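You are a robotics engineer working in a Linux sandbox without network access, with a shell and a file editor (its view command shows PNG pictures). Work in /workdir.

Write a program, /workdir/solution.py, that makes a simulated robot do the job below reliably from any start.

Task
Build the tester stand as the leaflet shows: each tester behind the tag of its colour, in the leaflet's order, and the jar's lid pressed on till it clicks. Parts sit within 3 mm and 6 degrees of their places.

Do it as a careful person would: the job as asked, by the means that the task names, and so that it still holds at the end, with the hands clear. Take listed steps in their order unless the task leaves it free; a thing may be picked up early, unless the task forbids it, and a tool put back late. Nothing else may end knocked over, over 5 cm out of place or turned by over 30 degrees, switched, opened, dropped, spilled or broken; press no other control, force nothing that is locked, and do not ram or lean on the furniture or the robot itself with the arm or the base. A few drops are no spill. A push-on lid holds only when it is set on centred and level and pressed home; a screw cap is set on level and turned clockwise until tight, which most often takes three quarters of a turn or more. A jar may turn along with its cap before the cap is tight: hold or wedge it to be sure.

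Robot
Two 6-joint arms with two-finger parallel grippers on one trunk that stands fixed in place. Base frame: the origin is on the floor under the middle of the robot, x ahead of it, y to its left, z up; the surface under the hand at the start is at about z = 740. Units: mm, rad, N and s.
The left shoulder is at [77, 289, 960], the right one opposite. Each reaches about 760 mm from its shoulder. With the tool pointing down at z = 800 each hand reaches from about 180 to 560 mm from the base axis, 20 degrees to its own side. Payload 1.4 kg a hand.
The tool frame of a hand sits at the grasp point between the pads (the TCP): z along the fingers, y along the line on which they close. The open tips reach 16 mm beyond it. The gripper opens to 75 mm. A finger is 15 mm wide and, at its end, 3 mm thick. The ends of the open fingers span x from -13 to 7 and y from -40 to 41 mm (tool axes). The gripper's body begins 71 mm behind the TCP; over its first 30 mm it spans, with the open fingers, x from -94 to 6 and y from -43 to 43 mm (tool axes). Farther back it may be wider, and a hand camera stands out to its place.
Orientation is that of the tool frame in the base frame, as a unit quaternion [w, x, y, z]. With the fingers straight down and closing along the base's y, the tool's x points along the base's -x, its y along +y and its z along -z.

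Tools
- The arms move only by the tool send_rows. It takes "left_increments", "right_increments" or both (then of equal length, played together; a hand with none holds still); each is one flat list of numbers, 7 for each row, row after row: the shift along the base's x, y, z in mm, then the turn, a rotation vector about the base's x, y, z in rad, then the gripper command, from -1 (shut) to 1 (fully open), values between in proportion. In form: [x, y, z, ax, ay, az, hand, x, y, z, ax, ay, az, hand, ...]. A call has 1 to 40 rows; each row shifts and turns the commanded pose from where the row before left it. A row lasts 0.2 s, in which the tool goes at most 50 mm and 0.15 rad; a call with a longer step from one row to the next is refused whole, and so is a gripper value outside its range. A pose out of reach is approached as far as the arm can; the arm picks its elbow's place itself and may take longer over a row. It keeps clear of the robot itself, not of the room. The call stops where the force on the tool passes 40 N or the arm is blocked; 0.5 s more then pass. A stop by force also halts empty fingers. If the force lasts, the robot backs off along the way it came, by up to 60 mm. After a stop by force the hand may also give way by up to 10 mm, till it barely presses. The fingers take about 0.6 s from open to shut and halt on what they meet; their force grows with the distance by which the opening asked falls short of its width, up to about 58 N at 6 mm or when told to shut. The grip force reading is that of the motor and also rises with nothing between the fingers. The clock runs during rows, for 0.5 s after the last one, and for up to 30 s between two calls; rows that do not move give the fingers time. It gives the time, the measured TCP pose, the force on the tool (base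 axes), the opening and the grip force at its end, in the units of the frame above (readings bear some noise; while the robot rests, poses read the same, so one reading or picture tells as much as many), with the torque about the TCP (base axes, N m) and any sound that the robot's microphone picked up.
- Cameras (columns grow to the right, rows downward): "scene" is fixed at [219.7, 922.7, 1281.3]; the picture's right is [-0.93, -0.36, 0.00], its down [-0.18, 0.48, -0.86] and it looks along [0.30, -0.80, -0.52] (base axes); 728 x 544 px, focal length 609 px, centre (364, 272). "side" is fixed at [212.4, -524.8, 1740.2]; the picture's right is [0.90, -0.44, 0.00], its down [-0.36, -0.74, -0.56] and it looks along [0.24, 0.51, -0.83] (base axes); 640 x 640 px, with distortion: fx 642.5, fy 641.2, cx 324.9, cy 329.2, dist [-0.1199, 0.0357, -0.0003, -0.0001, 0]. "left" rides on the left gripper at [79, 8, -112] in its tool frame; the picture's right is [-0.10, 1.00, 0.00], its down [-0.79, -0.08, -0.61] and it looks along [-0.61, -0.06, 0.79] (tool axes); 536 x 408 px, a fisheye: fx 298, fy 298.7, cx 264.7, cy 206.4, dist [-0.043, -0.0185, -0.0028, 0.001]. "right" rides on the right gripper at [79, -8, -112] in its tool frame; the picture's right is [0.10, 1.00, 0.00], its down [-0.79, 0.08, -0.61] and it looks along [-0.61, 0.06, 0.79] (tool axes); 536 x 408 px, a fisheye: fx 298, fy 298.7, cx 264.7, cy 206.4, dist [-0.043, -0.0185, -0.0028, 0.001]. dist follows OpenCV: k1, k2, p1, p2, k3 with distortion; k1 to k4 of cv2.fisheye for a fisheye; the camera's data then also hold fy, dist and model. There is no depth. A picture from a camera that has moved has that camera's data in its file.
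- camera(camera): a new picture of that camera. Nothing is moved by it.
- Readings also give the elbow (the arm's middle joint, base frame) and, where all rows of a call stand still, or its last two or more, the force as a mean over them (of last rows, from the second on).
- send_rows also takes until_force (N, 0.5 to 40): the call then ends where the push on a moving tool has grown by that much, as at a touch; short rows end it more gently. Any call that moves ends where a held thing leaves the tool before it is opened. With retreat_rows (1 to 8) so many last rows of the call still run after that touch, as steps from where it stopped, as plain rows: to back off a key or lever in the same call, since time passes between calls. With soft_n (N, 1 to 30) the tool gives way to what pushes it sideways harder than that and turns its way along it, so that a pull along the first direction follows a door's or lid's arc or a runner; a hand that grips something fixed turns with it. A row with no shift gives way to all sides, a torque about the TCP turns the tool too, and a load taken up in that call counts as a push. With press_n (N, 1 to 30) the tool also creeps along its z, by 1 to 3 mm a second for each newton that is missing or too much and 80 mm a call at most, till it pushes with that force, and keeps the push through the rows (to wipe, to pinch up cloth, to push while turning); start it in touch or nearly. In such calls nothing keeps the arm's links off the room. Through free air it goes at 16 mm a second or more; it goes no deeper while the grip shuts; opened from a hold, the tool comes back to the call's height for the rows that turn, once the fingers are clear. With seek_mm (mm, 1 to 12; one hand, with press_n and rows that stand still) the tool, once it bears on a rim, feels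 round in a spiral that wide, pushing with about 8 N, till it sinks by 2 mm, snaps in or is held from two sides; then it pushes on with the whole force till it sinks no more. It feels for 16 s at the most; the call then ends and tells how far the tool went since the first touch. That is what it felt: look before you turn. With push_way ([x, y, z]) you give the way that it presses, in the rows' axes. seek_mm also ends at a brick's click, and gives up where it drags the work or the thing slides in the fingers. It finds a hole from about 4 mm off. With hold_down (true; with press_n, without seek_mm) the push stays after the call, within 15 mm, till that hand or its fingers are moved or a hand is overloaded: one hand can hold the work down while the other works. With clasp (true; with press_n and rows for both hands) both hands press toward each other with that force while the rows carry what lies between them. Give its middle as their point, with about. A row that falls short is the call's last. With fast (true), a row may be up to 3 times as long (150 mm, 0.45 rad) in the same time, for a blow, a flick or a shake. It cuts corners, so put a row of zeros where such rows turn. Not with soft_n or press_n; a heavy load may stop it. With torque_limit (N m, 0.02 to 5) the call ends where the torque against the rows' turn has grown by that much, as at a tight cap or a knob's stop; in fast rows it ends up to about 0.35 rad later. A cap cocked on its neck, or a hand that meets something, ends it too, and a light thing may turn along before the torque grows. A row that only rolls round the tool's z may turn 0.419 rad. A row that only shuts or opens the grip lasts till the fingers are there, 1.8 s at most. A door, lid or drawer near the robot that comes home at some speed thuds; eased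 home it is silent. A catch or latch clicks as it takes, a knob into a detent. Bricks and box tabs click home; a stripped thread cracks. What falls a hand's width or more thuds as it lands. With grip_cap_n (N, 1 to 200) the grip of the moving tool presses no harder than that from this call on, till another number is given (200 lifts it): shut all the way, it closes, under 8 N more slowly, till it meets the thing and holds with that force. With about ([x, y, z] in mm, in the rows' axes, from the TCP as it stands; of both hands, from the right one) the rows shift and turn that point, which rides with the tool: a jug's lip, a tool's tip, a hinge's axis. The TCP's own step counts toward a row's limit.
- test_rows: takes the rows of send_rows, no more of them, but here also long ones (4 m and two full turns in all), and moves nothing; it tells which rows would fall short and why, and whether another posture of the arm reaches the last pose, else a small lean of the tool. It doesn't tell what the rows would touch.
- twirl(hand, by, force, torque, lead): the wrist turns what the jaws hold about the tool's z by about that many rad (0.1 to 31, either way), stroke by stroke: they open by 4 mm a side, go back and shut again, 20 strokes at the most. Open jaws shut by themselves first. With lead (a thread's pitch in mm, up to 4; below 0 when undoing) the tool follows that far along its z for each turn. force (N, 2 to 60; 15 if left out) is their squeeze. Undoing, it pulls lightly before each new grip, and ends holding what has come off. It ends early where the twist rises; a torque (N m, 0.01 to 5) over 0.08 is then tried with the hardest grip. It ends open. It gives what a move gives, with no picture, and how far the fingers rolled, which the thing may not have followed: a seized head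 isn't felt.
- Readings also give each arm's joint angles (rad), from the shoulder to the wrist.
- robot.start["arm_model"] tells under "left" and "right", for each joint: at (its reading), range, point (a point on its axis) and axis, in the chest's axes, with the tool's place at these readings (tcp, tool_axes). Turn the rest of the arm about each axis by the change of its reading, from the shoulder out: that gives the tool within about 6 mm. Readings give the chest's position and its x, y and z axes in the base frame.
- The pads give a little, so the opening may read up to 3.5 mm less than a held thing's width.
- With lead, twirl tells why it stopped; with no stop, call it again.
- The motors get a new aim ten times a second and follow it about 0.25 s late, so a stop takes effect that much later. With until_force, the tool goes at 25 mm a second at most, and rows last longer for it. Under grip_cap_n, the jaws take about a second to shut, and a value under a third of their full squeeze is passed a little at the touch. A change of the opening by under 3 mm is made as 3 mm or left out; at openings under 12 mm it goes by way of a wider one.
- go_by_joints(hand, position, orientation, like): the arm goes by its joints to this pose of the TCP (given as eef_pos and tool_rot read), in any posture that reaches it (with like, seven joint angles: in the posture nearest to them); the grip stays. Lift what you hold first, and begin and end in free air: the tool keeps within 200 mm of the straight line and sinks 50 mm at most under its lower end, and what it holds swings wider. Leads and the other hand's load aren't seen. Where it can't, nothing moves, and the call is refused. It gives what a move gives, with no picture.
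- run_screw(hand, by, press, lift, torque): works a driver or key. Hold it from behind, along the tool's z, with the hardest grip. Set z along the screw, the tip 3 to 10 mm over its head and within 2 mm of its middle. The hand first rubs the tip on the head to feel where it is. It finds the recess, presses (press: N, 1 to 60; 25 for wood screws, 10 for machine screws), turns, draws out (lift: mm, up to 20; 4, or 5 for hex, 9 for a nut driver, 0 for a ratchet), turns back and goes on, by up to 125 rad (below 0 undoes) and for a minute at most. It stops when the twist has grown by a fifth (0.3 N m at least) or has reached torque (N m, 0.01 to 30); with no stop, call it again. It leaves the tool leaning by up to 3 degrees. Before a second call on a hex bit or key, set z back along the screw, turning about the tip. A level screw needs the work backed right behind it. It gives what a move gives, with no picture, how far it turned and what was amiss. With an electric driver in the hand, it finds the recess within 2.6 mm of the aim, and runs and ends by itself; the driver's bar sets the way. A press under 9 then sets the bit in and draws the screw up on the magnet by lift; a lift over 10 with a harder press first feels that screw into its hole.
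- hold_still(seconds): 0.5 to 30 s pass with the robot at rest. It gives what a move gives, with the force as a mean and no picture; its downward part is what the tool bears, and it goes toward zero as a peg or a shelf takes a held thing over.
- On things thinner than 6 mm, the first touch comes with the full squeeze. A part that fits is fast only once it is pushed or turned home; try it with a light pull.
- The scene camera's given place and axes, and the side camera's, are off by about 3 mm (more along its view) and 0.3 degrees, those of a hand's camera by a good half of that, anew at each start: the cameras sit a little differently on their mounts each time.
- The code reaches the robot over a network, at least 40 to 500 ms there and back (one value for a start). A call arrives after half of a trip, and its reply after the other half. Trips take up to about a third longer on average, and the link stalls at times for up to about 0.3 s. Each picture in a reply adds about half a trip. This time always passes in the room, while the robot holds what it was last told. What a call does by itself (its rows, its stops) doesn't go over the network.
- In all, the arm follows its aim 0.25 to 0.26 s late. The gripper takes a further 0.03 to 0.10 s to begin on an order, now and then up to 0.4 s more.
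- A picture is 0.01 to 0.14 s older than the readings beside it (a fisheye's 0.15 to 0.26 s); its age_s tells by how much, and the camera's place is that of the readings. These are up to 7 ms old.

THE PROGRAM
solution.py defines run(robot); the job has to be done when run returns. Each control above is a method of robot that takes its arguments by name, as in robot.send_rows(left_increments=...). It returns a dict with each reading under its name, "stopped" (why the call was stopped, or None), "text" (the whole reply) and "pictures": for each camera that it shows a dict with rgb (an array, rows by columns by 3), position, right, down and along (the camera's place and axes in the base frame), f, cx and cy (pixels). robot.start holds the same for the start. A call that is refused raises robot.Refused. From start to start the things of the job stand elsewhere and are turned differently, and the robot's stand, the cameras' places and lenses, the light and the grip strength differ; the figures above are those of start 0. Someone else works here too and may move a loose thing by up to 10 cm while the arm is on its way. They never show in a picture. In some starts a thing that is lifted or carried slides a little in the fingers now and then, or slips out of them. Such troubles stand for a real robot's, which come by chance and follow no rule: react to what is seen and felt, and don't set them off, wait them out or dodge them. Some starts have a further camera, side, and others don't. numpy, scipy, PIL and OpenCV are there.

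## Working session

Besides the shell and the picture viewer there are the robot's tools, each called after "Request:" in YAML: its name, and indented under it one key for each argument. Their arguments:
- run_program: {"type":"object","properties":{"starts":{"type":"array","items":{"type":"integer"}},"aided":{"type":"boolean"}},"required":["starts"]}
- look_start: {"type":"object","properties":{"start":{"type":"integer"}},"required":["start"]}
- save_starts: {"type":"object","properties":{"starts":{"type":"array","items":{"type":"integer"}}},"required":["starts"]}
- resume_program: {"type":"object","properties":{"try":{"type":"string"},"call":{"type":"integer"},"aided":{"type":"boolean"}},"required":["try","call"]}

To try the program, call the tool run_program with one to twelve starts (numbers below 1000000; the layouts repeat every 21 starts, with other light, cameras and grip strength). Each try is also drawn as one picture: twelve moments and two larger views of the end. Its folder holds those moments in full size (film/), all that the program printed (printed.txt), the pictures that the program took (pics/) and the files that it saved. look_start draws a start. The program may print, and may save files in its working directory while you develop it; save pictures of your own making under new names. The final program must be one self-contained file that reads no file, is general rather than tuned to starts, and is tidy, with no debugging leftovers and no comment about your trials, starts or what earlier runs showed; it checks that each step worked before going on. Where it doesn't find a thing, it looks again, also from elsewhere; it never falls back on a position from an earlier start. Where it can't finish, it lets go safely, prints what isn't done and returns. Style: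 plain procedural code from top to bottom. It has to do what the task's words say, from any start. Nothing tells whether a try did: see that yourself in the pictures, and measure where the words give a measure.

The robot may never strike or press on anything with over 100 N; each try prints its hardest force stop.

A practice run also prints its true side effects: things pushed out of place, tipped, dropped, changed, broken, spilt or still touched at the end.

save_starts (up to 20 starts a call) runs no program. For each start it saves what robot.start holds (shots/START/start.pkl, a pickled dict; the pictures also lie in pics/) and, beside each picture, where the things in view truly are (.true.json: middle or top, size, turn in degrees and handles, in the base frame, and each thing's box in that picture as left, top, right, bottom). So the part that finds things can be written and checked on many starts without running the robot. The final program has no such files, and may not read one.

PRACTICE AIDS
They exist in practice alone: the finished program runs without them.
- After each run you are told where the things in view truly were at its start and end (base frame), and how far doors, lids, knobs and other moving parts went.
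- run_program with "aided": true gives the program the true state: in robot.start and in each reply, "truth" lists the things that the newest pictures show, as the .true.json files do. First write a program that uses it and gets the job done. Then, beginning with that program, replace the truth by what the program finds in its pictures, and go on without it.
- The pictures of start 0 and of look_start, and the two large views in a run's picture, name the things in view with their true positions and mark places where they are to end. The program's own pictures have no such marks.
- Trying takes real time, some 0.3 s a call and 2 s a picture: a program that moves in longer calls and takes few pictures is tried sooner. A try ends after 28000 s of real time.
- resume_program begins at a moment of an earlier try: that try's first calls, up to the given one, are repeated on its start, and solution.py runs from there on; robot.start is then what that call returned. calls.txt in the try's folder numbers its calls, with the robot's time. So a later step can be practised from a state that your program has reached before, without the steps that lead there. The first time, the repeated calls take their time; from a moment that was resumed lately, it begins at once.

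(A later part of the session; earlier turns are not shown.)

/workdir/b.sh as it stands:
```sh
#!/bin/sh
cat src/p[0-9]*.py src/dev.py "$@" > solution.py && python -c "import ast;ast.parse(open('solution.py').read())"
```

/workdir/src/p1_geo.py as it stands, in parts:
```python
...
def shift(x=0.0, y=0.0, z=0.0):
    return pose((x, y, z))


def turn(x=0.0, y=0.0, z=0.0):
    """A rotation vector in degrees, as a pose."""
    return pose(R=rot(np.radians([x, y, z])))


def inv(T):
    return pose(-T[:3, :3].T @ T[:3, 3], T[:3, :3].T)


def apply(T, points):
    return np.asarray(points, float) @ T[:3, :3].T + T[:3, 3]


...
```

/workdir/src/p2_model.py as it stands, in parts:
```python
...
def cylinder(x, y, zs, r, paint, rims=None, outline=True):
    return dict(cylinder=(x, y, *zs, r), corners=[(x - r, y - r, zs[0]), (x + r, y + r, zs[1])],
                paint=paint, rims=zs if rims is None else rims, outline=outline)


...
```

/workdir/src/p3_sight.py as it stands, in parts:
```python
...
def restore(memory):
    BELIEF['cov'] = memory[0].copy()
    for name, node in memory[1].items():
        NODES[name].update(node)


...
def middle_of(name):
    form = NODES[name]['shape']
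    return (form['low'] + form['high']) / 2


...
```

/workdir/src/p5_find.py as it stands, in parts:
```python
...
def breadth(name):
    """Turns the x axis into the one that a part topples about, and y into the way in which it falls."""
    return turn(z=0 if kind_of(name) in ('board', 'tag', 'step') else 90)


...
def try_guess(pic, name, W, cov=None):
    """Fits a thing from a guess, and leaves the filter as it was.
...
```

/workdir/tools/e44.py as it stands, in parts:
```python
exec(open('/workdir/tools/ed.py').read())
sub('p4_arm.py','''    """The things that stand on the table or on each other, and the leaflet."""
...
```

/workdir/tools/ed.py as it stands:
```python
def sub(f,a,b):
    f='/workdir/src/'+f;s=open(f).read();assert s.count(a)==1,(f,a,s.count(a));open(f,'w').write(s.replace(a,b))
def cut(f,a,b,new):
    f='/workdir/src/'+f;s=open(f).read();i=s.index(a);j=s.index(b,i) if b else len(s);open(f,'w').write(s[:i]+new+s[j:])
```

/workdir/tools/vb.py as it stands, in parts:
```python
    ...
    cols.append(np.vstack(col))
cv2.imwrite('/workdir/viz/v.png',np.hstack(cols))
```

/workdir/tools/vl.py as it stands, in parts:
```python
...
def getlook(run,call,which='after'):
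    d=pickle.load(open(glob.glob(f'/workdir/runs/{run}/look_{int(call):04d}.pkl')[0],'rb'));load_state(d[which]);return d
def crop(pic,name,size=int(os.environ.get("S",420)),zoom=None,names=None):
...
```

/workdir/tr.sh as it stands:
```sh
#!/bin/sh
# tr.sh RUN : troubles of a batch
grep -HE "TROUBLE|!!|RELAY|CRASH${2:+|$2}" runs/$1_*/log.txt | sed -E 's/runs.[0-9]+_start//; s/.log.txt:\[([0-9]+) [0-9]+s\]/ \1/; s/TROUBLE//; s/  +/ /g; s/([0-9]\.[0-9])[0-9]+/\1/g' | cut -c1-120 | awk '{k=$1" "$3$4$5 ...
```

```bash
cd /workdir && ./tr.sh 051; for s in 76 82; do echo "== $s"; grep -B7 -A1 "TROUBLE the fingers missed the plinth" runs/051_start$s/log.txt | cut -c1-170; done; sed -n '/^def plinth_grasps/,$p' src/p8_drag.py | head -5; grep -n "^def" src/p8_drag.py
```

```text
76 25 the fingers missed the plinth
76 580 the fingers missed the tester blue
77 231 !! None ["right hand out of reach, approached as far as the arm can: row 12 (row 12: the arm would meet the robot
80 440 the fingers missed the tester orange
82 39 the fingers missed the plinth
84 175 !! stopped in row 6 (left hand): the held thing left the tool; the commanded pose is now the measured one []
84 175 the step 2 slipped out of the fingers
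84 564 the fingers missed the tester blue
84 566 the tester blue is not where it was
86 665 the cup has shifted
== 76
[16 216s]    guess plinth [480.  26. 750.] 0.0 179.0 1.0 547 819
[16 218s]    guess plinth [480.  17. 750.] 0.0 -1.0 0.56 518 855
[19 221s] look right {'left tray': 0.94, 'plinth': 1.0} 0.4s
[19 222s]    guess plinth [480.  26. 750.] 0.0 179.0 1.0 530 787
[19 223s]    guess plinth [480.  17. 750.] 0.0 -1.0 0.53 380 803
[20 224s] over plinth 0.4
[23 226s] shut [-1.55 -2.51 -8.65  0.54 -0.77  0.02] 21.1
[25 227s] TROUBLE the fingers missed the plinth
[25 236s] STROKE right 2 75 [480.19  26.01 179.3 ] [ 411.     14.12 -173.84]
== 82
[29 198s]    guess plinth [415.  97. 750.] 0.0 -156.0 0.88 776 888
[29 199s]    guess plinth [414.  98. 750.] 0.0 24.0 0.57 665 831
[31 203s] look left {'right tray': 0.81, 'plinth': 0.88} 0.4s
[31 205s]    guess plinth [415.  97. 750.] 0.0 -156.0 0.88 732 878
[31 207s]    guess plinth [414.  98. 750.] 0.0 24.0 0.61 605 824
[34 209s] over plinth 0.8
[37 211s] shut [-4.38  2.93 -9.14 -0.81 -0.45 -0.08] 21.4
[39 213s] TROUBLE the fingers missed the plinth
[39 229s] STROKE left 0 125 [ 414.96   96.61 -155.9 ] [ 324.03  100.86 -133.64]
--
[41 236s]    guess plinth [415.  97. 750.] 0.0 -156.0 0.9 757 881
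[41 238s]    guess plinth [414.  98. 750.] 0.0 24.0 0.57 727 902
[43 243s] look left {'right tray': 0.81, 'plinth': 0.9} 0.4s
[43 245s]    guess plinth [415.  97. 750.] 0.0 -156.0 0.9 790 948
[43 247s]    guess plinth [414.  98. 750.] 0.0 24.0 0.63 692 896
[46 250s] over plinth -0.8
[49 252s] shut [-4.17  3.13 -9.38 -0.83 -0.78  0.04] 21.4
[51 254s] TROUBLE the fingers missed the plinth
[51 263s] STROKE left 0 125 [ 414.82   96.62 -155.86] [ 323.89  100.81 -133.61]
13:def cell(states):
18:def turned(states, x, y):
24:def crowding(states):
34:def misplacement(states):
41:def plinth_state():
45:def can_pinch(states, handle):
58:def slide(handle, way, length):
77:def stroke_ends(states):
86:def stroke_table(states, crowd, reach):
99:def plan_strokes():
116:def stroke_poses(handle, way, length):
122:def choose_pinch(handle, poses, force):
136:def drag(hand, grasp, poses, forces):
154:def stroke():
167:def bring_plinth():
```

```bash
cd /workdir && cat src/p8_drag.py; grep -A14 "STROKE left 0 125 \[ 414.82" runs/051_start82/log.txt | cut -c1-150; grep -h -A1 "over plinth" runs/04[7]*/log.txt runs/051*/log.txt | grep shut | sed -E 's/.*shut//' | tr -d '[]' | awk '{printf "%s/%s/%s:%s  ", $1,$2,$3,$7}'
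```

```text
# ----------------------------------------------- bringing the plinth in reach
# The plinth is too heavy to lift. A hand pinches the wall beside a slot and
# slides it; value iteration over x, y and yaw chooses the strokes.

GRID_LOW, GRID_STEP, GRID_SIZE = np.array([245, -130, -180.0]), np.array([15, 15, 10.0]), (27, 32, 36)
HANDLES = [np.array([x, y, 26.5]) for x in (-107.1, 107.1) for y in (-18, 76)]
STAGES = (25, 50, 75, 100, 125, 150)
FRICTION = dict(force=15.5, radius=135.0)


def cell(states):
    index = np.round((states - GRID_LOW) / GRID_STEP).astype(int)
    return np.ravel_multi_index(index.T, GRID_SIZE, ('clip', 'clip', 'wrap'))


def turned(states, x, y):
    """The points at x and y on plinths that stand at x, y and yaw."""
    c, s = np.cos(np.radians(states[:, 2])), np.sin(np.radians(states[:, 2]))
    return states[:, :2] + np.c_[c * x - s * y, s * x + c * y]


def crowding(states):
    """What it costs for the plinth to come near other things or the table's edge."""
    field = room_map('plinth', TABLE)
    room = np.full(len(states), 60.0)
    for f, side in itertools.product(np.linspace(-1, 1, 15), (-1, 1)):
        for x, y in ((115 * f, 95 * side), (115 * side, 95 * f)):
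            room = np.minimum(room, map_values(field, turned(states, x, y)))
    return (np.maximum(48 - room, 0) / 26) ** 3


def misplacement(states):
    """What it costs for the plinth to be off the spot between the trays where both hands reach it."""
    y = np.clip(np.mean([where(tray)[1, 3] for tray in STOCK]) - 10, 30, 145)
    off = np.c_[states[:, :2] - (412 - y / 9, y), wrap(states[:, 2] + 45)]
    return ((off / (15, 35, 11)) ** 4).sum(1)


def plinth_state():
    return np.array([[*where('plinth')[:2, 3], yaw_of(where('plinth'))]])


def can_pinch(states, handle):
    """A rough test of reach, for each hand and each way round."""
    at, answers = turned(states, *handle[:2]), []
    for hand, flip in itertools.product(HANDS, (90, -90)):
        out, heading = at - ARM[hand]['base'][:2], np.radians(states[:, 2] + flip)
        way = np.c_[np.cos(heading), np.sin(heading)]
        ahead = (way * unit(out)).sum(1)
        wrist = np.where(ahead > 0.3, -50, 45)[:, None] * way
        answers.append((ahead > -0.25) & (abs(norm(out + wrist) - 355) < 150)
                       & (at[:, 0] + np.minimum(wrist, -85 * way)[:, 0] > 225))
    return np.array(answers)


def slide(handle, way, length):
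    """The plinth's motion, in its own frame, when a handle is drawn along a line.

    Gives x, y and yaw for every 5 mm, and the force that this takes.
    """
    state, course, forces = np.zeros((1, 3)), [], []
    for _ in range(length // 5):
        lever = (turned(state, -handle[1], handle[0]) - state[:, :2])[0] / FRICTION['radius']
        move = np.linalg.solve(np.eye(2) + np.outer(lever, lever), way)
        state = state + 5 * np.r_[move, np.degrees(lever @ move / FRICTION['radius'])]
        course.append(state[0])
        forces.append(FRICTION['force'] * move / np.sqrt(move @ way))
    return np.array(course), np.array(forces)


STROKES = [(k, np.array([np.cos(a), np.sin(a)]), length) for k in range(len(HANDLES))
           for a in np.radians(range(0, 360, 20)) for length in STAGES]


def stroke_ends(states):
    """For each stroke, its handle and the states in which it ends."""
    for k, way, length in STROKES:
        if length == STAGES[0]:
            course = slide(HANDLES[k], way, STAGES[-1])[0]
        x, y, yaw = course[length // 5 - 1]
        yield k, length, np.c_[turned(states, x, y), states[:, 2] + yaw]


def stroke_table(states, crowd, reach):
    """For each stroke from each state: its cost and the cell in which it ends."""
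    costs, ends = [], []
    for k, length, end in stroke_ends(states):
        if length == STAGES[0]:
            cost, able = np.ones(len(states)), reach[k][:, cell(states)]
        end = cell(end)
        cost, able = cost + 0.08 + 0.4 * crowd[end], able & reach[k][:, end]
        costs.append(np.where(able.any(0), cost, 1e6).astype(np.float32))
        ends.append(end.astype(np.int32))
    return np.array(costs), np.array(ends)


def plan_strokes():
    """The strokes that are worth making from where the plinth stands, best first."""
    grid = GRID_LOW + GRID_STEP * np.indices(GRID_SIZE).reshape(3, -1).T
    crowd, reach = crowding(grid), [can_pinch(grid, handle) for handle in HANDLES]
    costs, ends = stroke_table(grid, crowd, reach)
    value = (misplacement(grid) + crowd).astype(np.float32)
    for _ in range(14):
        onward = (costs + value[ends]).min(0)
        value = np.minimum(value, onward)
    costs, ends = stroke_table(plinth_state(), crowd, reach)
    states = np.vstack([plinth_state()] + [end for _, _, end in stroke_ends(plinth_state())])
    staying = misplacement(states) + crowding(states)
    total = costs[:, 0] + np.minimum(onward[ends[:, 0]], staying[1:])
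    worth = min(staying[0] - 0.5, total.min() + 10)
    return [STROKES[k] for k in np.argsort(total) if total[k] < worth]


def stroke_poses(handle, way, length):
    """The plinth's poses along a stroke, and the forces on it."""
    W, (course, forces) = where('plinth'), slide(handle, way, length)
    return [W] + [W @ shift(x, y) @ turn(z=yaw) for x, y, yaw in course], forces @ W[:3, :2].T


def choose_pinch(handle, poses, force):
    """The best hand and grasp for a stroke. The command runs ahead of the hand, and it too needs room."""
    options, items = [], obstacles('plinth')
    for hand, heading, tilt in itertools.product(HANDS, (90, -90), (0, 15, 30, 40)):
        grasp = pose(handle) @ pointing(heading, tilt)
        worst = min(merit(hand, W @ grasp, 21, items) for W in poses[::5])
        if worst > 1:
            q = solve(hand, poses[-1] @ grasp)[0]
            balls = arm_balls(hand, q + spring(hand, q, force), 16)
            worst = min(worst, 5 + gap(balls[balls[:, 2] > TABLE + 60], FURNITURE))
        options.append((worst - tilt / 30, worst, hand, grasp))
    return max(options, key=lambda option: option[0])[1:]


def drag(hand, grasp, poses, forces):
    grip(hand, 'plinth', grasp, 21, 16)
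    squeeze(hand)
    moved = where(hand) @ inv(poses[0] @ grasp)
    path = joint_path(hand, [moved @ W @ grasp for W in poses[:1] * 3 + poses[2::2] + poses[-1:] * 3])
    forces = [0.4 * forces[0], 0.8 * forces[0], forces[0], *forces[1::2], 0.8 * forces[-1], 0.4 * forces[-1], 0 * UP]
    hang('plinth', hand)
    drive(hand, path, [spring(hand, q, force) for q, force in zip(path, forces)])
    set_fingers(hand, 0)
    W = where('plinth')
    put('plinth', None, shift(*W[:2, 3], TABLE) @ turn(z=yaw_of(W)), on_surface(8, 5))
    let_go(hand, 21)
    expect(hand, 'plinth', 50)
    start, goal, end = ((W @ grasp)[:3, 3] for W in (poses[0], poses[-1], where('plinth')))
    FRICTION['force'] = np.clip(FRICTION['force'] + 0.1 * (goal - end) @ unit(goal - start), 11, 22)
    log('friction', FRICTION['force'])


def stroke():
    """Makes the best stroke that a hand can reach; returns whether there was one."""
    for k, way, length in plan_strokes():
        poses, forces = stroke_poses(HANDLES[k], way, length)
        worst, hand, grasp = choose_pinch(HANDLES[k], poses, forces[-1])
        if worst > 1:
            log('STROKE', hand, k, length, six(poses[0])[[0, 1, 5]], six(poses[-1])[[0, 1, 5]])
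            park(other(hand))
            drag(hand, grasp, poses, forces)
            return True
    return False


def bring_plinth():
    for _ in range(20):
        try:
            find_lost('plinth')
            if not stroke():
                break
        except Trouble as why:
            log('TROUBLE', why)
            print(f'Trying again, as {why}.')
    find_lost('plinth')
    if misplacement(plinth_state())[0] > 100:
        raise Trouble('the plinth could not be brought within reach')
[51 263s] STROKE left 0 125 [ 414.82   96.62 -155.86] [ 323.89  100.81 -133.61]
[53 267s] look left {'right tray': 0.82, 'plinth': 0.91} 0.5s
[53 269s]    guess plinth [415.  97. 750.] 0.0 -156.0 0.91 751 878
[53 271s]    guess plinth [414.  99. 750.] 0.0 24.0 0.6 649 823
[55 275s] look left {'right tray': 0.84, 'plinth': 0.9} 0.4s
[55 278s]    guess plinth [415.  97. 750.] 0.0 -156.0 0.9 794 946
[55 280s]    guess plinth [414.  98. 750.] 0.0 24.0 0.65 695 895
[58 282s] over plinth 2.2
[60 284s] shut [ 2.27  0.42 -0.92 -0.03  0.44 -0.16] 15.7
[66 298s] look left {'left tray': 0.99, 'right tray': 0.64, 'plinth': 0.89} 0.7s
[66 300s]    guess plinth [328. 106. 750.] 0.0 -131.0 0.89 798 885
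[66 301s]    guess plinth [328. 106. 750.] 0.0 49.0 0.49 699 826
[66 301s] friction 14.873545761820349
[66 311s] STROKE left 3 125 [ 328.02  105.7  -131.04] [ 392.26  117.97 -104.77]
[68 316s] look left {'right tray': 0.96, 'plinth': 1.0} 0.4s
0.07/0.53/-1.55:15.6  0.25/0.05/-0.34:15.6  0.2/0.32/-0.15:15.6  0.05/-0.82/-0.94:15.6  0.53/-0.03/-0.69:15.6  0.53/-0.94/0.06:15.6  0.58/1.14/-0.72:15.6  -0.98/0.65/-3.65:15.6  0.05/-0.32/-1.43:15.6  1.39/0.43/-1.37:15.6  -0.84/-0.06/-4.3:15.6  -0.18/-0.75/-2.28:15.6  0.32/-0.29/-1.21:15.6  0.23/-2.05/-0.79:15.5  -1.76/0.49/-0.23:15.6  0.36/-0.72/-3.4:15.6  1.46/0.83/-0.87:15.7  1.45/0.66/-0.4:15.7  1.65/0.26/-0.29:15.7  1.18/0.38/-0.01:15.7  0.49/-0.15/-1.58:15.7  0.21/0.36/-0.09:15.7  -0.92/-0.04/-1.07:15.7  -0.23/0.66/-2.98:15.6  1.47/-0.04/0.21:15.6  0.63/0.71/-3.11:15.6  -1.35/-0.8/-3.01:15.6  1.76/-1.12/-2.21:15.6  -0.2/0.9/-1.18:15.6  -2.15/-1.67/-1.56:15.6  -1.14/0.99/-5.36:15.6  -1.06/1.75/-4.78:15.6  0.96/1.03/-3.44:15.6  -0.4/-0.77/-0.38:15.6  -0.14/2./-2.19:15.5  -0.78/1.42/-2.76:15.5  -0.9/1.12/-1.65:15.5  -0.08/-1.75/-0.6:15.5  -0.92/0.86/-1.61:15.5  -1./0.52/-0.84:15.5  0.5/-1.03/-3.41:15.5  -0.31/0.13/-3.24:15.5  0.34/-0.56/1.09:15.5  -1.8/-0.66/-1.63:15.6  -0.9/-1.54/-0.74:15.6  -0.78/0.4/-2.57:15.6  -1.15/-0.72/-2.04:15.6  -0.21/-1.22/0.09:15.6  0.57/0.07/-0.46:15.5  0.27/-0.11/-0.73:15.6  -0.23/0.46/-1.24:15.6  -0.81/-2.05/-0.42:15.6  -0.03/-0.15/-0.01:15.6  -6.09/-2.02/-8.08:20.9  0.4/0.1/-1.15:15.4  0.67/0.49/-0.23:15.6  -4.06/1.53/-5.41:0.0  -1.25/0.14/-0.1:15.7  0.54/-0.76/-1.69:15.7  0.27/0./-0.93:15.7  0.39/0.45/0.03:15.5  1.8/-0.22/-1.56:15.5  -1.55/-2.51/-8.65:21.1  -1.58/0.89/-1.95:15.5  0.99/0.72/-0.76:15.5  -0.64/0.89/0.27:15.5  -0.62/1.2/-1.51:15.5  -0.26/-0.08/-0.31:15.5  -0.73/0.12/-1.2:15.5  2.23/-0.88/-0.01:15.5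  0.76/-0.3/-0.67:15.6  1.83/0.67/-1.19:15.6  -0.25/0.56/-0.33:15.6  -1.23/0.29/-1.35:15.6  -0.92/0.95/-2.19:15.5  -1.58/0.71/-0.57:15.6  -1.51/-0.81/-3.93:15.5  1.11/-1.6/-1.51:15.5  0.13/0.32/-1.03:15.6  1.06/0.86/-0.29:15.6  0.48/-0.4/-0.9:15.6  0.53/0.31/-0.18:15.6  -0.65/-0./-2.07:15.6  -0.66/0.92/-2.03:15.6  1.25/-0.27/-0.6:15.5  -1.74/2.27/-2.63:15.6  1.75/-0.53/1.12:15.6  -0.75/-1.35/-0.62:15.7  -0.44/0.88/0.01:15.7  0.37/0.38/-0.2:15.7  -0.19/0.4/-1.81:15.7  1.56/0.99/0.44:15.7  -0.46/1.1/-0.9:15.7  -0.58/-0.04/-4.29:15.5  0.72/-0.24/0.27:15.7  -0.19/-1.2/0.03:15.7  0.47/0.8/-1.03:15.7  -0.49/0.62/-0.22:15.6  -1.63/-0.27/-1.85:15.6  0.04/0.1/-0.54:15.6  1.35/0.37/-2.6:15.6  0.73/0.58/-0.09:15.6  0.96/0.53/-0.92:15.6  0.8/0.83/-0.48:15.6  -0.75/0.58/-1.23:15.6  0.06/-0.45/-1.86:15.6  0.02/0.4/-0.15:15.7  -4.38/2.93/-9.14:21.4  -4.17/3.13/-9.38:21.4  2.27/0.42/-0.92:15.7  2.64/-0.43/0.73:15.7  0.72/-1.1/-0.37:15.7  0.23/0.46/2.68:15.7  1.01/-1.72/-0.03:15.6  -0.53/-0.95/-2.86:15.5  -0.39/0.6/-1.31:15.6  0.39/0.78/1.27:15.6  0.42/0.66/-0.14:15.6  -0.14/0.75/-2.17:15.6  0.11/0.2/-3.39:15.6  0.13/0.4/-0.39:15.6  -0.82/0.28/-6.97:15.5  -2.33/-0.35/-1.7:15.6  1.77/0.59/-1.22:15.6  0.95/0.01/0.47:15.6  -0.24/-0.58/-2.15:15.6  -0.6/-0.15/-0.31:15.6  -0.09/1.01/-3.61:15.6  -0.21/-0.1/-3.2:15.6  2.64/0.15/0.09:15.6  0.52/-0.65/-2.12:15.6  0.47/-0.32/-2.03:15.6  1.51/0.19/0.52:15.6  -0.54/0.09/-0.27:15.6  1.38/1.57/-1.55:15.7  1.92/-0.31/0.41:15.7  -1.06/-0.06/-1.8:15.7  -0.14/-0.03/-0.24:15.7  -0.43/0.62/-2.74:15.7  
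```

```bash
cd /workdir && ls runs/051_start76/film runs/051_start76 | head -40 | tr '\n' ' '; ls tools | tr '\n' ' '; ls runs/051_start76/pics | tail -6
```

```text
runs/051_start76: calls.txt ck_board.pkl ck_board_aim.pkl ck_cup.pkl ck_cup_aim.pkl ck_dragged.pkl ck_found.pkl ck_jar.pkl ck_jar_aim.pkl ck_lid.pkl ck_lid_aim.pkl ck_side_1.pkl ck_side_1_aim.pkl ck_side_2.pkl ck_side_2_aim.pkl ck_step_1.pkl ck_step_1_aim.pkl ck_step_2.pkl ck_step_2_aim.pkl ck_tag_blue.pkl ck_tag_blue_aim.pkl ck_tag_green.pkl ck_tag_green_aim.pkl ck_tag_orange.pkl ck_tag_orange_aim.pkl ck_tag_purple.pkl ck_tag_purple_aim.pkl ck_tag_red.pkl ck_tag_red_aim.pkl ck_tag_yellow.pkl ck_tag_yellow_aim.pkl ck_tester_blue.pkl ck_tester_blue_aim.pkl ck_tester_green.pkl ck_tester_green_aim.pkl ck_tester_orange.pkl ck_tester_orange_aim.pkl ck_tester_purple.pkl ck_tester_purple_aim.pkl ba0.py ba1.py colcal.py dimfit.py e41.py e42.py e43.py e44.py e64.py e65.py e66.py ed.py fr.py kin.py kin2.py kin3.py kin4.py lag.py lay.py lib.py mont.py piv.py plot.py rect0.py rect1.py rel.py relook.py rp.py slides.py st.py survey.py survey2.py t1.py t10.py t11.py t12.py t13.py t14.py t15.py t16.py t17.py t18.py t19.py t2.py t20.py t21.py t22.py t23.py t24.py t25.py t3.py t30.py t31.py t32.py t33.py t34.py t35.py t36.py t37.py t38.py t4.py t40.py t41.py t43.py t44.py t45.py t46.py t47.py t48.py t49.py t5.py t50.py t51.py t52.py t53.py t54.py t55.py t56.py t57.py t58.py t59.py t6.py t60.py t61.py t62.py t63.py t64.py t65.py t66.py t7.py t8.py t9.py te.py ts.py vb.py vf.py vl.py vp.py vr.py 790_right.json
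790_right.png
794_left.json
794_left.png
795_right.json
795_right.png
```

```bash
cd /workdir && cat > tools/endv.py <<'EOF'
# endv.py RUN [cam] : last hand pictures of a batch
import sys,glob,cv2,numpy as np
ims=[];cam=sys.argv[2] if len(sys.argv)>2 else 'right'
for d in sorted(glob.glob(f'/workdir/runs/{sys.argv[1]}_start*'),key=lambda d:int(d.split('start')[1])):
    f=sorted(glob.glob(d+f'/pics/*_{cam}.png'),key=lambda f:int(f.split('/')[-1].split('_')[0]))[-1]
    im=cv2.imread(f)[::-1,::-1][40:400,70:470];im=(255*(im/255.)**.75).astype(np.uint8).copy()
    cv2.putText(im,d.split('start')[1],(4,20),0,.7,(255,255,255),2);ims.append(im)
while len(ims)%4:ims.append(0*ims[0])
cv2.imwrite('/workdir/viz/v.png',np.vstack([np.hstack(ims[k:k+4]) for k in range(0,len(ims),4)]))
EOF
python tools/endv.py 051; grep -h "DONE lid\|press " runs/051*/log.txt | cut -c1-110 | awk '/DONE/{print p; print} {p=$0}' | head -30
```

```text
[728 1687s] press 18 [ 0.4  -2.39 -3.27 -0.84  0.01  0.02] [-1.6, -0.4, 17.9]
[734 1698s] DONE lid [   0.25   -0.26   -0.     -0.03    0.04 -123.43] lean -0.0 None
[827 1820s] press 10 [-1.06 -2.29 -3.49 -0.5   0.1  -0.14] [-0.9, -1.2, 9.7]
[833 1830s] DONE lid [  0.15  -0.13   0.01   0.01   0.03 -69.78] lean -0.2 None
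[627 1388s] press 18 [-1.39 -2.54 -2.75 -0.62  0.17  0.15] [0.1, -0.4, 17.0]
[633 1398s] DONE lid [  -0.46   -0.28   -0.01    0.12   -0.07 -100.14] lean -0.1 None
[733 1590s] press 10 [ 0.97 -2.27 -1.84 -0.41 -0.49 -0.13] [-0.1, 0.0, 9.9]
[739 1600s] DONE lid [   0.26   -0.01   -0.02   -0.04    0.05 -108.85] lean -0.1 None
[668 1524s] press 18 [-1.14 -5.83 -5.73 -1.54  0.24  0.03] [-1.7, -0.8, 19.2]
[674 1534s] DONE lid [  0.28   0.14  -0.01   0.02   0.   -78.17] lean -0.0 None
[668 1526s] press 18 [ 0.19 -3.9  -3.28 -0.91 -0.08  0.02] [0.9, 0.4, 17.9]
[674 1535s] DONE lid [  0.03  -0.35   0.01  -0.02   0.07 -94.04] lean -0.1 None
[664 1621s] press 18 [-0.46 -3.92 -4.78 -0.74  0.03  0.08] [0.7, -0.6, 15.9]
[670 1632s] DONE lid [  0.01  -0.36  -0.01   0.05  -0.   -96.09] lean 0.1 None
[670 1632s] DONE lid [  0.01  -0.36  -0.01   0.05  -0.   -96.09] lean 0.1 None
[645 1397s] DONE lid [   0.28   -0.36   -0.01   -0.04    0.05 -115.35] lean -0.2 None
[639 1410s] press 10 [ 1.63 -2.97 -1.84 -0.64 -0.07 -0.28] [-1.1, 0.2, 10.3]
[645 1420s] DONE lid [   0.24   -0.05    0.01   -0.02    0.02 -100.28] lean -0.3 None
[745 1748s] press 18 [ 0.35 -3.64 -3.77 -0.69  0.06  0.08] [0.1, -1.3, 20.5]
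[751 1760s] DONE lid [  0.07  -0.43  -0.01   0.03   0.03 -87.78] lean 0.0 None
[658 1505s] press 18 [-0.32 -4.05 -4.86 -0.96 -0.21  0.26] [0.0, -0.3, 16.9]
[664 1515s] DONE lid [ -0.25  -0.54  -0.01   0.06  -0.01 -92.55] lean -0.1 None
```

View /workdir/viz/v.png

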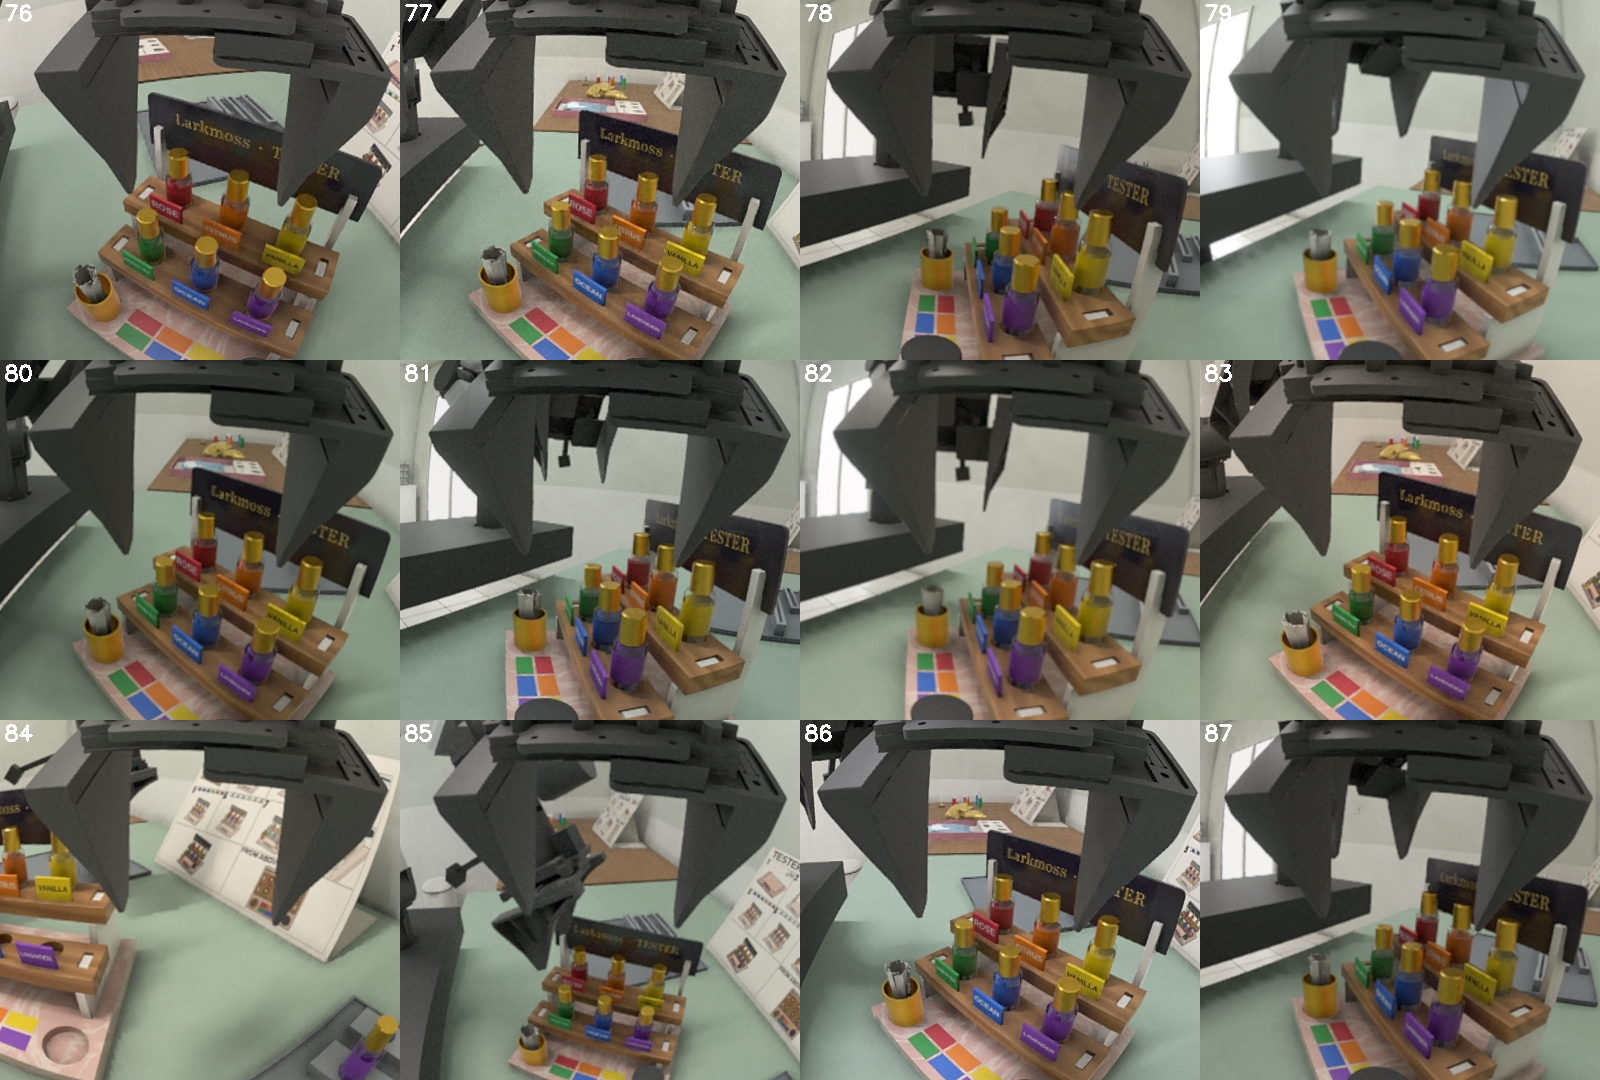

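```bash
cd /workdir && sed -i 's/\[40:400,70:470\]/[48:408,70:470]/' tools/endv.py && ./b.sh && grep -E "guess tester blue \[ 6[78]" runs/051_start84/log.txt | awk '$(NF-2)>0.6' | cut -c1-100 | head -30; cat > tools/t67.py <<'EOF'
exec(open('/workdir/tools/vl.py').read().split("if __name__")[0])
ims=[]
for c in (569,571,573,577,579,581):
    d=getlook('051_start84',c);pic=dict(d['pic']);name='tester blue'
    W=shift(685,-350,760)@turn(z=168)@breadth(name)@turn(x=-102)@inv(breadth(name))@shift(z=-36)
    if W[0,2]<0:W=shift(685,-350,760)@turn(z=168)@breadth(name)@turn(x=102)@inv(breadth(name))@shift(z=-36)
    o=try_guess(pic,name,W);print(c,round(o['share'],2),round(o['sure'],2),o.get('edges'),apply(o['pose'],middle_of(name)).round(),o['pose'][:3,2].round(2))
    restore(o['state']);ims.append(crop(pic,name,260))
cv2.imwrite('/workdir/viz/v.png',np.hstack(ims))
EOF
python tools/t67.py
```

```text
[575 1590s]    guess tester blue [ 687. -356.  765.] 127.0 -179.0 0.76 22 22
[575 1590s]    guess tester blue [ 682. -351.  759.] 107.0 158.0 0.75 39 39
[575 1590s]    guess tester blue [ 683. -355.  767.] 123.0 170.0 0.79 25 25
[575 1591s]    guess tester blue [ 672. -363.  772.] 106.0 -170.0 0.71 35 35
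[575 1591s]    guess tester blue [ 678. -357.  753.] 91.0 173.0 0.63 38 44
[581 1614s]    guess tester blue [ 677. -363.  760.] 104.0 160.0 0.68 35 36
[581 1615s]    guess tester blue [ 673. -358.  766.] 65.0 -152.0 0.69 34 34
[583 1630s]    guess tester blue [ 675. -343.  766.] 68.0 154.0 0.67 33 33
[585 1649s]    guess tester blue [ 677. -355.  766.] 111.0 172.0 0.64 31 31
[592 1708s]    guess tester blue [ 682. -355.  768.] 116.0 167.0 0.62 32 32
[592 1708s]    guess tester blue [ 676. -371.  767.] 93.0 -169.0 0.61 42 42
[598 1772s]    guess tester blue [ 671. -349.  749.] 85.0 110.0 0.63 25 41
[600 1802s]    guess tester blue [ 681. -353.  762.] 109.0 155.0 0.62 46 46
[600 1802s]    guess tester blue [ 674. -357.  768.] 110.0 170.0 0.68 47 47
[600 1803s]    guess tester blue [ 682. -358.  765.] 115.0 -179.0 0.73 35 35
[606 1895s]    guess tester blue [ 682. -350.  759.] 101.0 134.0 0.61 42 43
[606 1895s]    guess tester blue [ 689. -364.  763.] 122.0 -160.0 0.8 19 19
[614 2010s]    guess tester blue [ 680. -354.  762.] 110.0 171.0 0.69 39 39
[614 2010s]    guess tester blue [ 678. -352.  762.] 107.0 140.0 0.68 44 46
[614 2011s]    guess tester blue [ 671. -361.  768.] 110.0 169.0 0.65 39 39
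[614 2011s]    guess tester blue [ 673. -359.  766.] 110.0 141.0 0.73 40 40
[614 2011s]    guess tester blue [ 685. -351.  759.] 89.0 -71.0 0.64 46 50
[614 2011s]    guess tester blue [ 688. -347.  757.] 90.0 -91.0 0.65 43 47
   guess tester blue [ 685. -350.  760.] 102.0 -12.0 -1.0 34 34
569 -1.0 -0.68 34 [ 685. -350.  760.] [ 0.96 -0.2  -0.21]
   guess tester blue [ 678. -353.  758.] 105.0 -11.0 0.49 51 55
571 0.49 0.49 51 [ 678. -353.  758.] [ 0.91 -0.31 -0.26]
   guess tester blue [ 678. -354.  755.] 92.0 -46.0 0.53 47 54
573 0.53 0.5 47 [ 678. -354.  755.] [ 1.   -0.07 -0.04]
   guess tester blue [ 684. -353.  759.] 109.0 -12.0 0.7 49 49
577 0.7 0.69 49 [ 684. -353.  759.] [ 0.92 -0.21 -0.32]
   guess tester blue [ 685. -350.  760.] 102.0 -12.0 -1.0 42 42
579 -1.0 -0.84 42 [ 685. -350.  760.] [ 0.96 -0.2  -0.21]
   guess tester blue [ 678. -360.  754.] 99.0 -27.0 0.55 33 36
581 0.55 0.36 33 [ 678. -360.  754.] [ 0.99 -0.02 -0.15]
```

View /workdir/viz/v.png

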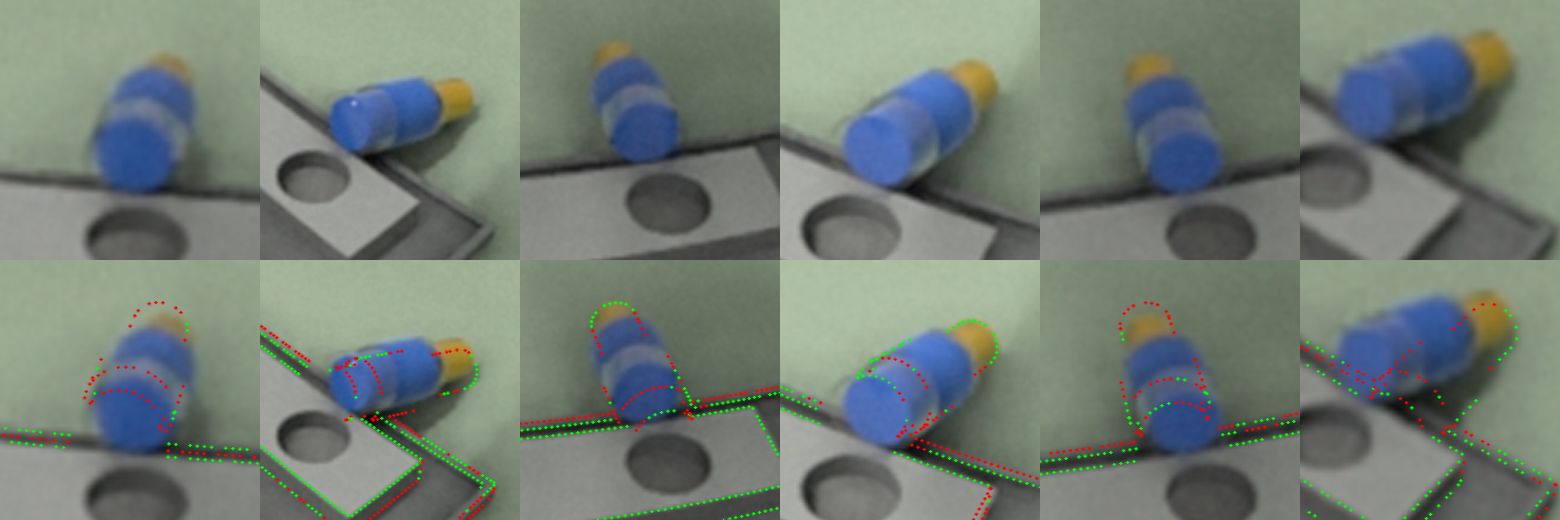

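```bash
cd /workdir && sed -n 1,122p src/p2_model.py; sed -n '/^def cast/,/^def distance/p' src/p2_model.py
```

```text
# ------------------------------------------------------------------ models
# A shape is a list of convex solids with points along their edges. A thing's
# frame lies in the middle of its foot, with its front towards -y.

PAINT = dict(
    table=(128, 160, 135), wall=(165, 178, 165), stone=(185, 165, 147), well=(142, 120, 105),
    slot=(70, 57, 48), wood=(132, 96, 56), hole=(54, 40, 20), white=(205, 220, 206),
    board=(42, 44, 44), tray=(83, 93, 91), rail=(106, 121, 117), gold=(165, 140, 35),
    brass=(150, 130, 30), dark=(55, 40, 15), lid=(50, 56, 53), glass=(135, 146, 143), beans=(45, 35, 27),
    paper=(150, 165, 150), finger=(45, 50, 45), red=(181, 52, 58), orange=(215, 120, 42),
    yellow=(206, 194, 38), green=(46, 148, 66), blue=(48, 102, 200), purple=(118, 68, 175))
PAINT.update({c + ' scent': np.dot((0.55, 0.25), (PAINT[c], PAINT['glass'])) for c in COLOURS})
SIDE_LIGHT = dict(glass=0.9, finger=1.0, paper=1.0, white=0.75, board=0.82, wood=0.64, gold=0.68)
GLOSS = dict(board=2.5)


def hull(corners, paint, edges=True):
    corners = np.array(corners, float)
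    body = ConvexHull(corners)
    planes = np.unique(body.equations.round(6) + 0.0, axis=0)
    corners = corners[body.vertices]
    on = abs(corners @ planes[:, :3].T + planes[:, 3]) < 1e-3
    pairs = [(corners[i], corners[j]) for i in range(len(corners)) for j in range(i)
             if edges and (on[i] & on[j]).sum() >= 2]
    return dict(planes=planes, corners=corners, paint=paint, edges=pairs)


def box(xs, ys, zs, paint, edges=True):
    return hull(list(itertools.product(xs, ys, zs)), paint, edges)


def cylinder(x, y, zs, r, paint, rims=None, outline=True):
    return dict(cylinder=(x, y, *zs, r), corners=[(x - r, y - r, zs[0]), (x + r, y + r, zs[1])],
                paint=paint, rims=zs if rims is None else rims, outline=outline)


def patch(xs, ys, z, paint):
    """A mark on a top face at the height z, or on the foot."""
    solid = box(xs, ys, (z - 1, z + 0.02) if z else (-0.02, 1), paint)
    solid['edges'] = [(a, b) for a, b in solid['edges'] if abs(a[2] - z) + abs(b[2] - z) < 0.1]
    return solid


def disc(x, y, z, r, paint, floor=None):
    """The mouth of a round hole; floor is the depth and the paint of its bottom."""
    return dict(cylinder(x, y, (z - 1, z + 0.02), r, paint, [z], False), floor=floor)


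def span(half, middle=0.0):
    return middle - half, middle + half


def skin(solid):
    """A few points on a solid, for telling whether it hits something."""
    if 'cylinder' in solid:
        x, y, low, high, r = solid['cylinder']
        return [(x + r * np.cos(a), y + r * np.sin(a), z)
                for a in np.radians(range(0, 360, 45)) for z in (low, (low + high) / 2, high)]
    return np.vstack([solid['corners']] + [np.linspace(a, b, 2 + int(norm(b - a) / 14))[1:-1]
                                           for a, b in solid['edges']])


def shape(solids):
    lines = []
    for solid in solids:
        for a, b in solid.get('edges', []):
            count = max(2, int(norm(b - a) / 2))
            f = (np.arange(count) + 0.5) / count
            lines.append((a + f[:, None] * (b - a), unit(b - a), 0))
        if 'cylinder' in solid:
            x, y, low, high, r = solid['cylinder']
            angle = np.linspace(0, 2 * np.pi, int(r * 3), endpoint=False)
            ring = np.c_[np.cos(angle), np.sin(angle), 0 * angle]
            lines += [((x, y, z) + r * ring, np.cross(UP, ring), 0) for z in solid['rims']]
            if solid['outline']:
                axis = (x, y, 0) + np.arange(low + 1, high, 2)[:, None] * UP
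                lines += [(axis, UP, -r), (axis, UP, r)]
    lines = lines or [(np.zeros((0, 3)), UP, 0)]
    corners = np.vstack([solid['corners'] for solid in solids])
    return dict(
        solids=solids, low=corners.min(0), high=corners.max(0),
        skin=np.vstack([skin(solid) for solid in solids]),
        points=np.vstack([p for p, _, _ in lines]),
        tangents=np.vstack([np.broadcast_to(t, p.shape) for p, t, _ in lines]),
        outline=np.concatenate([np.full(len(p), float(r)) for p, _, r in lines]),
        edge=np.concatenate([np.full(len(p), k) for k, (p, _, _) in enumerate(lines)]))


def plinth_solids():
    solids = [box(span(115), span(95), (0, 20), 'stone')]
    for side in (-1, 1):
        solids += [patch(span(4.25, 95 * side), span(60.25, 28), 20, 'slot'),
                   disc(84 * side, -65, 20, 20.4, 'well')]
    return solids + [patch(span(16.3, 36 * (k % 3 - 1)), span(8.9, -54 - 21 * (k // 3)), 20, colour)
                     for k, colour in enumerate(COLOURS)]


def step_solids():
    solids = [box(span(108), span(24), (0, 16), 'wood')]
    solids += [patch(span(4.35, x), span(10.3), z, 'hole') for x in (-95, 95) for z in (0, 16)]
    for x in (-58, 0, 58):
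        solids += [disc(x, 7, 16, 12.9, 'hole'), patch(span(18.4, x), span(1.8, -16), 16, 'hole')]
    return solids


def side_solids():
    blocks = [((-60, -10), (0, 42)), ((-10, 40), (0, 76)), ((40, 60), (0, 137)),
              ((40, 47.5), (137, 155)), ((52.5, 60), (137, 155))]
    solids = [box(span(4), ys, zs, 'white') for ys, zs in blocks]
    for y, z in ((-35, 42), (15, 76)):
        outline = ((10, 0), (10, 12.5), (8.5, 14))
        solids.append(hull([(x, y + sign * w, z + h) for x in span(4) for sign in (-1, 1)
                            for w, h in outline], 'white'))
    return solids


def tester_solids(colour):
    glass = [cylinder(0, 0, zs, 12, 'glass', [], False) for zs in ((0, 0.3), (42, 47))]
    return glass + [cylinder(0, 0, (8.5, 18), 10.1, colour + ' scent', [8.5]),
                    cylinder(0, 0, (18, 42), 12.4, colour, [18]), cylinder(0, 0, (50, 72), 8.6, 'gold')]
def cast(items, eye, rays):
    """Depth, colour and item number along rays; items are (shape, pose) pairs."""
    depth = np.minimum((TABLE - eye[2]) / np.minimum(rays[:, 2], -1e-3), 5000)
    spot = eye + depth[:, None] * rays
    tabletop = (spot[:, 0] > 130) & (spot[:, 0] < 950) & (abs(spot[:, 1] - 80) < 650)
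    colour = np.where(tabletop[:, None], PAINT['table'], PAINT['wall']).astype(float)
    item = np.full(len(rays), -1)
    for k, (form, W) in enumerate(items):
        origin, local = (eye - W[:3, 3]) @ W[:3, :3], rays @ W[:3, :3]
        rate = 1 / np.where(abs(local) < 1e-9, 1e-9, local)
        a, b = (form['low'] - origin) * rate, (form['high'] - origin) * rate
        enter, leave = np.minimum(a, b).max(1), np.maximum(a, b).min(1)
        near = np.nonzero((enter < leave) & (leave > 0) & (enter < depth))[0]
        for solid in form['solids'] if len(near) else []:
            enter, leave, normal = crossing(solid, origin, local[near])
            met = (enter < leave) & (enter > 0) & (enter < depth[near])
            dim = SIDE_LIGHT.get(solid['paint'], 0.56)
            light = dim + (1 - dim) * np.maximum(normal[met] @ W[2, :3], -0.3)
            light += GLOSS.get(solid['paint'], 0) * (1 + (normal[met] * local[near[met]]).sum(1)) ** 5
            depth[near[met]], item[near[met]] = enter[met], k
            colour[near[met]] = light[:, None] * PAINT[solid['paint']]
            if solid.get('floor'):
                (x, y, _, top, r), (deep, paint), down = solid['cylinder'], solid['floor'], local[near[met]]
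                spot = origin + down * (top - deep - origin[2]) / down[:, 2:]
                colour[near[met][norm(spot[:, :2] - (x, y)) < r]] = PAINT[paint]
    return depth, colour, item


def distance(solid, points):
```

```bash
cd /workdir && python - <<'EOF'
exec(open('/workdir/tools/ed.py').read())
sub('p2_model.py',"""    glass = [cylinder(0, 0, zs, 12, 'glass', [], False) for zs in ((0, 0.3), (42, 47))]
""","""    \"\"\"The glass foot is clear to an eye that is below it.\"\"\"
    glass = [dict(cylinder(0, 0, zs, 12, 'glass', [], False), clear=not zs[0]) for zs in ((0, 0.3), (42, 47))]
""")
sub('p2_model.py',"""            met = (enter < leave) & (enter > 0) & (enter < depth[near])
""","""            met = (enter < leave) & (enter > 0) & (enter < depth[near]) & (origin[2] > 0 or not solid.get('clear'))
""")
EOF
./b.sh; python tools/t67.py | grep -v guess
```

```text
569 0.7 0.54 39 [ 684. -352.  761.] [ 0.93 -0.2  -0.32]
571 0.64 0.64 62 [ 681. -352.  762.] [ 0.93 -0.19 -0.32]
573 0.46 0.43 47 [ 673. -352.  756.] [ 0.99 -0.09  0.07]
577 0.75 0.75 58 [ 685. -352.  759.] [ 0.93 -0.21 -0.32]
579 0.69 0.63 46 [ 682. -350.  759.] [ 0.94 -0.22 -0.27]
581 0.61 0.48 39 [ 681. -351.  761.] [ 0.93 -0.22 -0.3 ]
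```

View /workdir/viz/v.png

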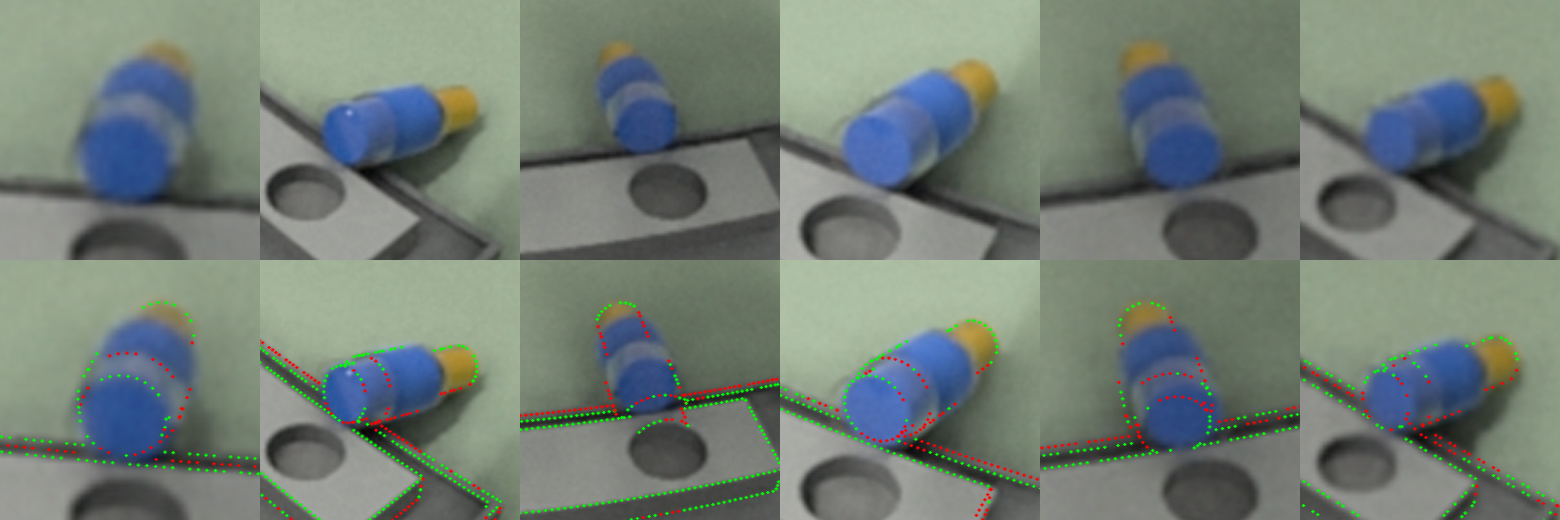

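```bash
cd /workdir && grep -n "look left.*tester blue\|look right.*tester blue" runs/051_start83/log.txt | cut -c1-120; grep -n "look left.*tester red\|look right.*tester red" runs/051_start87/log.txt | cut -c1-120; a=$(grep "look .*tester blue" runs/051_start83/log.txt | sed -E 's/^\[([0-9]+).*/\1/' | sed -n '4p;5p;6p' | tr '\n' ' '); b=$(grep "look .*tester red" runs/051_start83/log.txt | sed -E 's/^\[([0-9]+).*/\1/' | sed -n '4p;5p' | tr '\n' ' '); S=320 python tools/vl.py 051_start83 $a $b
```

```text
457:[506 1134s] look right {'right tray': 0.88, 'tester blue': 0.94} 0.3s
458:[509 1137s] look right {'right tray': 0.81, 'tester blue': 0.94} 0.3s
460:[514 1141s] look right {'right tray': 0.91, 'tester blue': 0.92} 0.3s
463:[519 1153s] look right {'plinth': 0.85, 'left tray': 0.97, 'tester blue': 0.78} 0.9s
465:[521 1158s] look left {'plinth': 0.86, 'left tray': 0.96, 'right tray': 0.9, 'tester blue': 0.84} 0.8s
467:[522 1161s] look right {'plinth': 0.83, 'left tray': 0.9, 'tester blue': 0.85} 0.8s
473:[529 1175s] look left {'plinth': 0.84, 'left tray': 0.96, 'right tray': 0.91, 'tester blue': 0.91} 0.8s
474:[530 1179s] look right {'plinth': 0.81, 'left tray': 0.96, 'tester blue': 0.78} 0.9s
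366:[401 1009s] look right {'right tray': 0.81, 'tester red': 0.86} 0.5s
367:[404 1012s] look right {'right tray': 0.83, 'tester red': 0.78} 0.4s
369:[409 1015s] look right {'right tray': 0.9, 'tester red': 0.94} 0.4s
372:[416 1029s] look right {'plinth': 0.93, 'left tray': 0.91, 'tester red': 0.82} 0.4s
374:[418 1033s] look left {'plinth': 0.88, 'right tray': 0.86, 'left tray': 0.88, 'tester red': 0.81} 0.7s
376:[419 1035s] look right {'plinth': 0.95, 'left tray': 0.89, 'tester red': 0.72} 0.5s
382:[427 1049s] look left {'plinth': 0.86, 'right tray': 0.94, 'left tray': 0.87, 'tester red': 0.75} 0.7s
383:[428 1051s] look right {'plinth': 0.88, 'left tray': 0.93, 'tester red': 0.86} 0.6s
```

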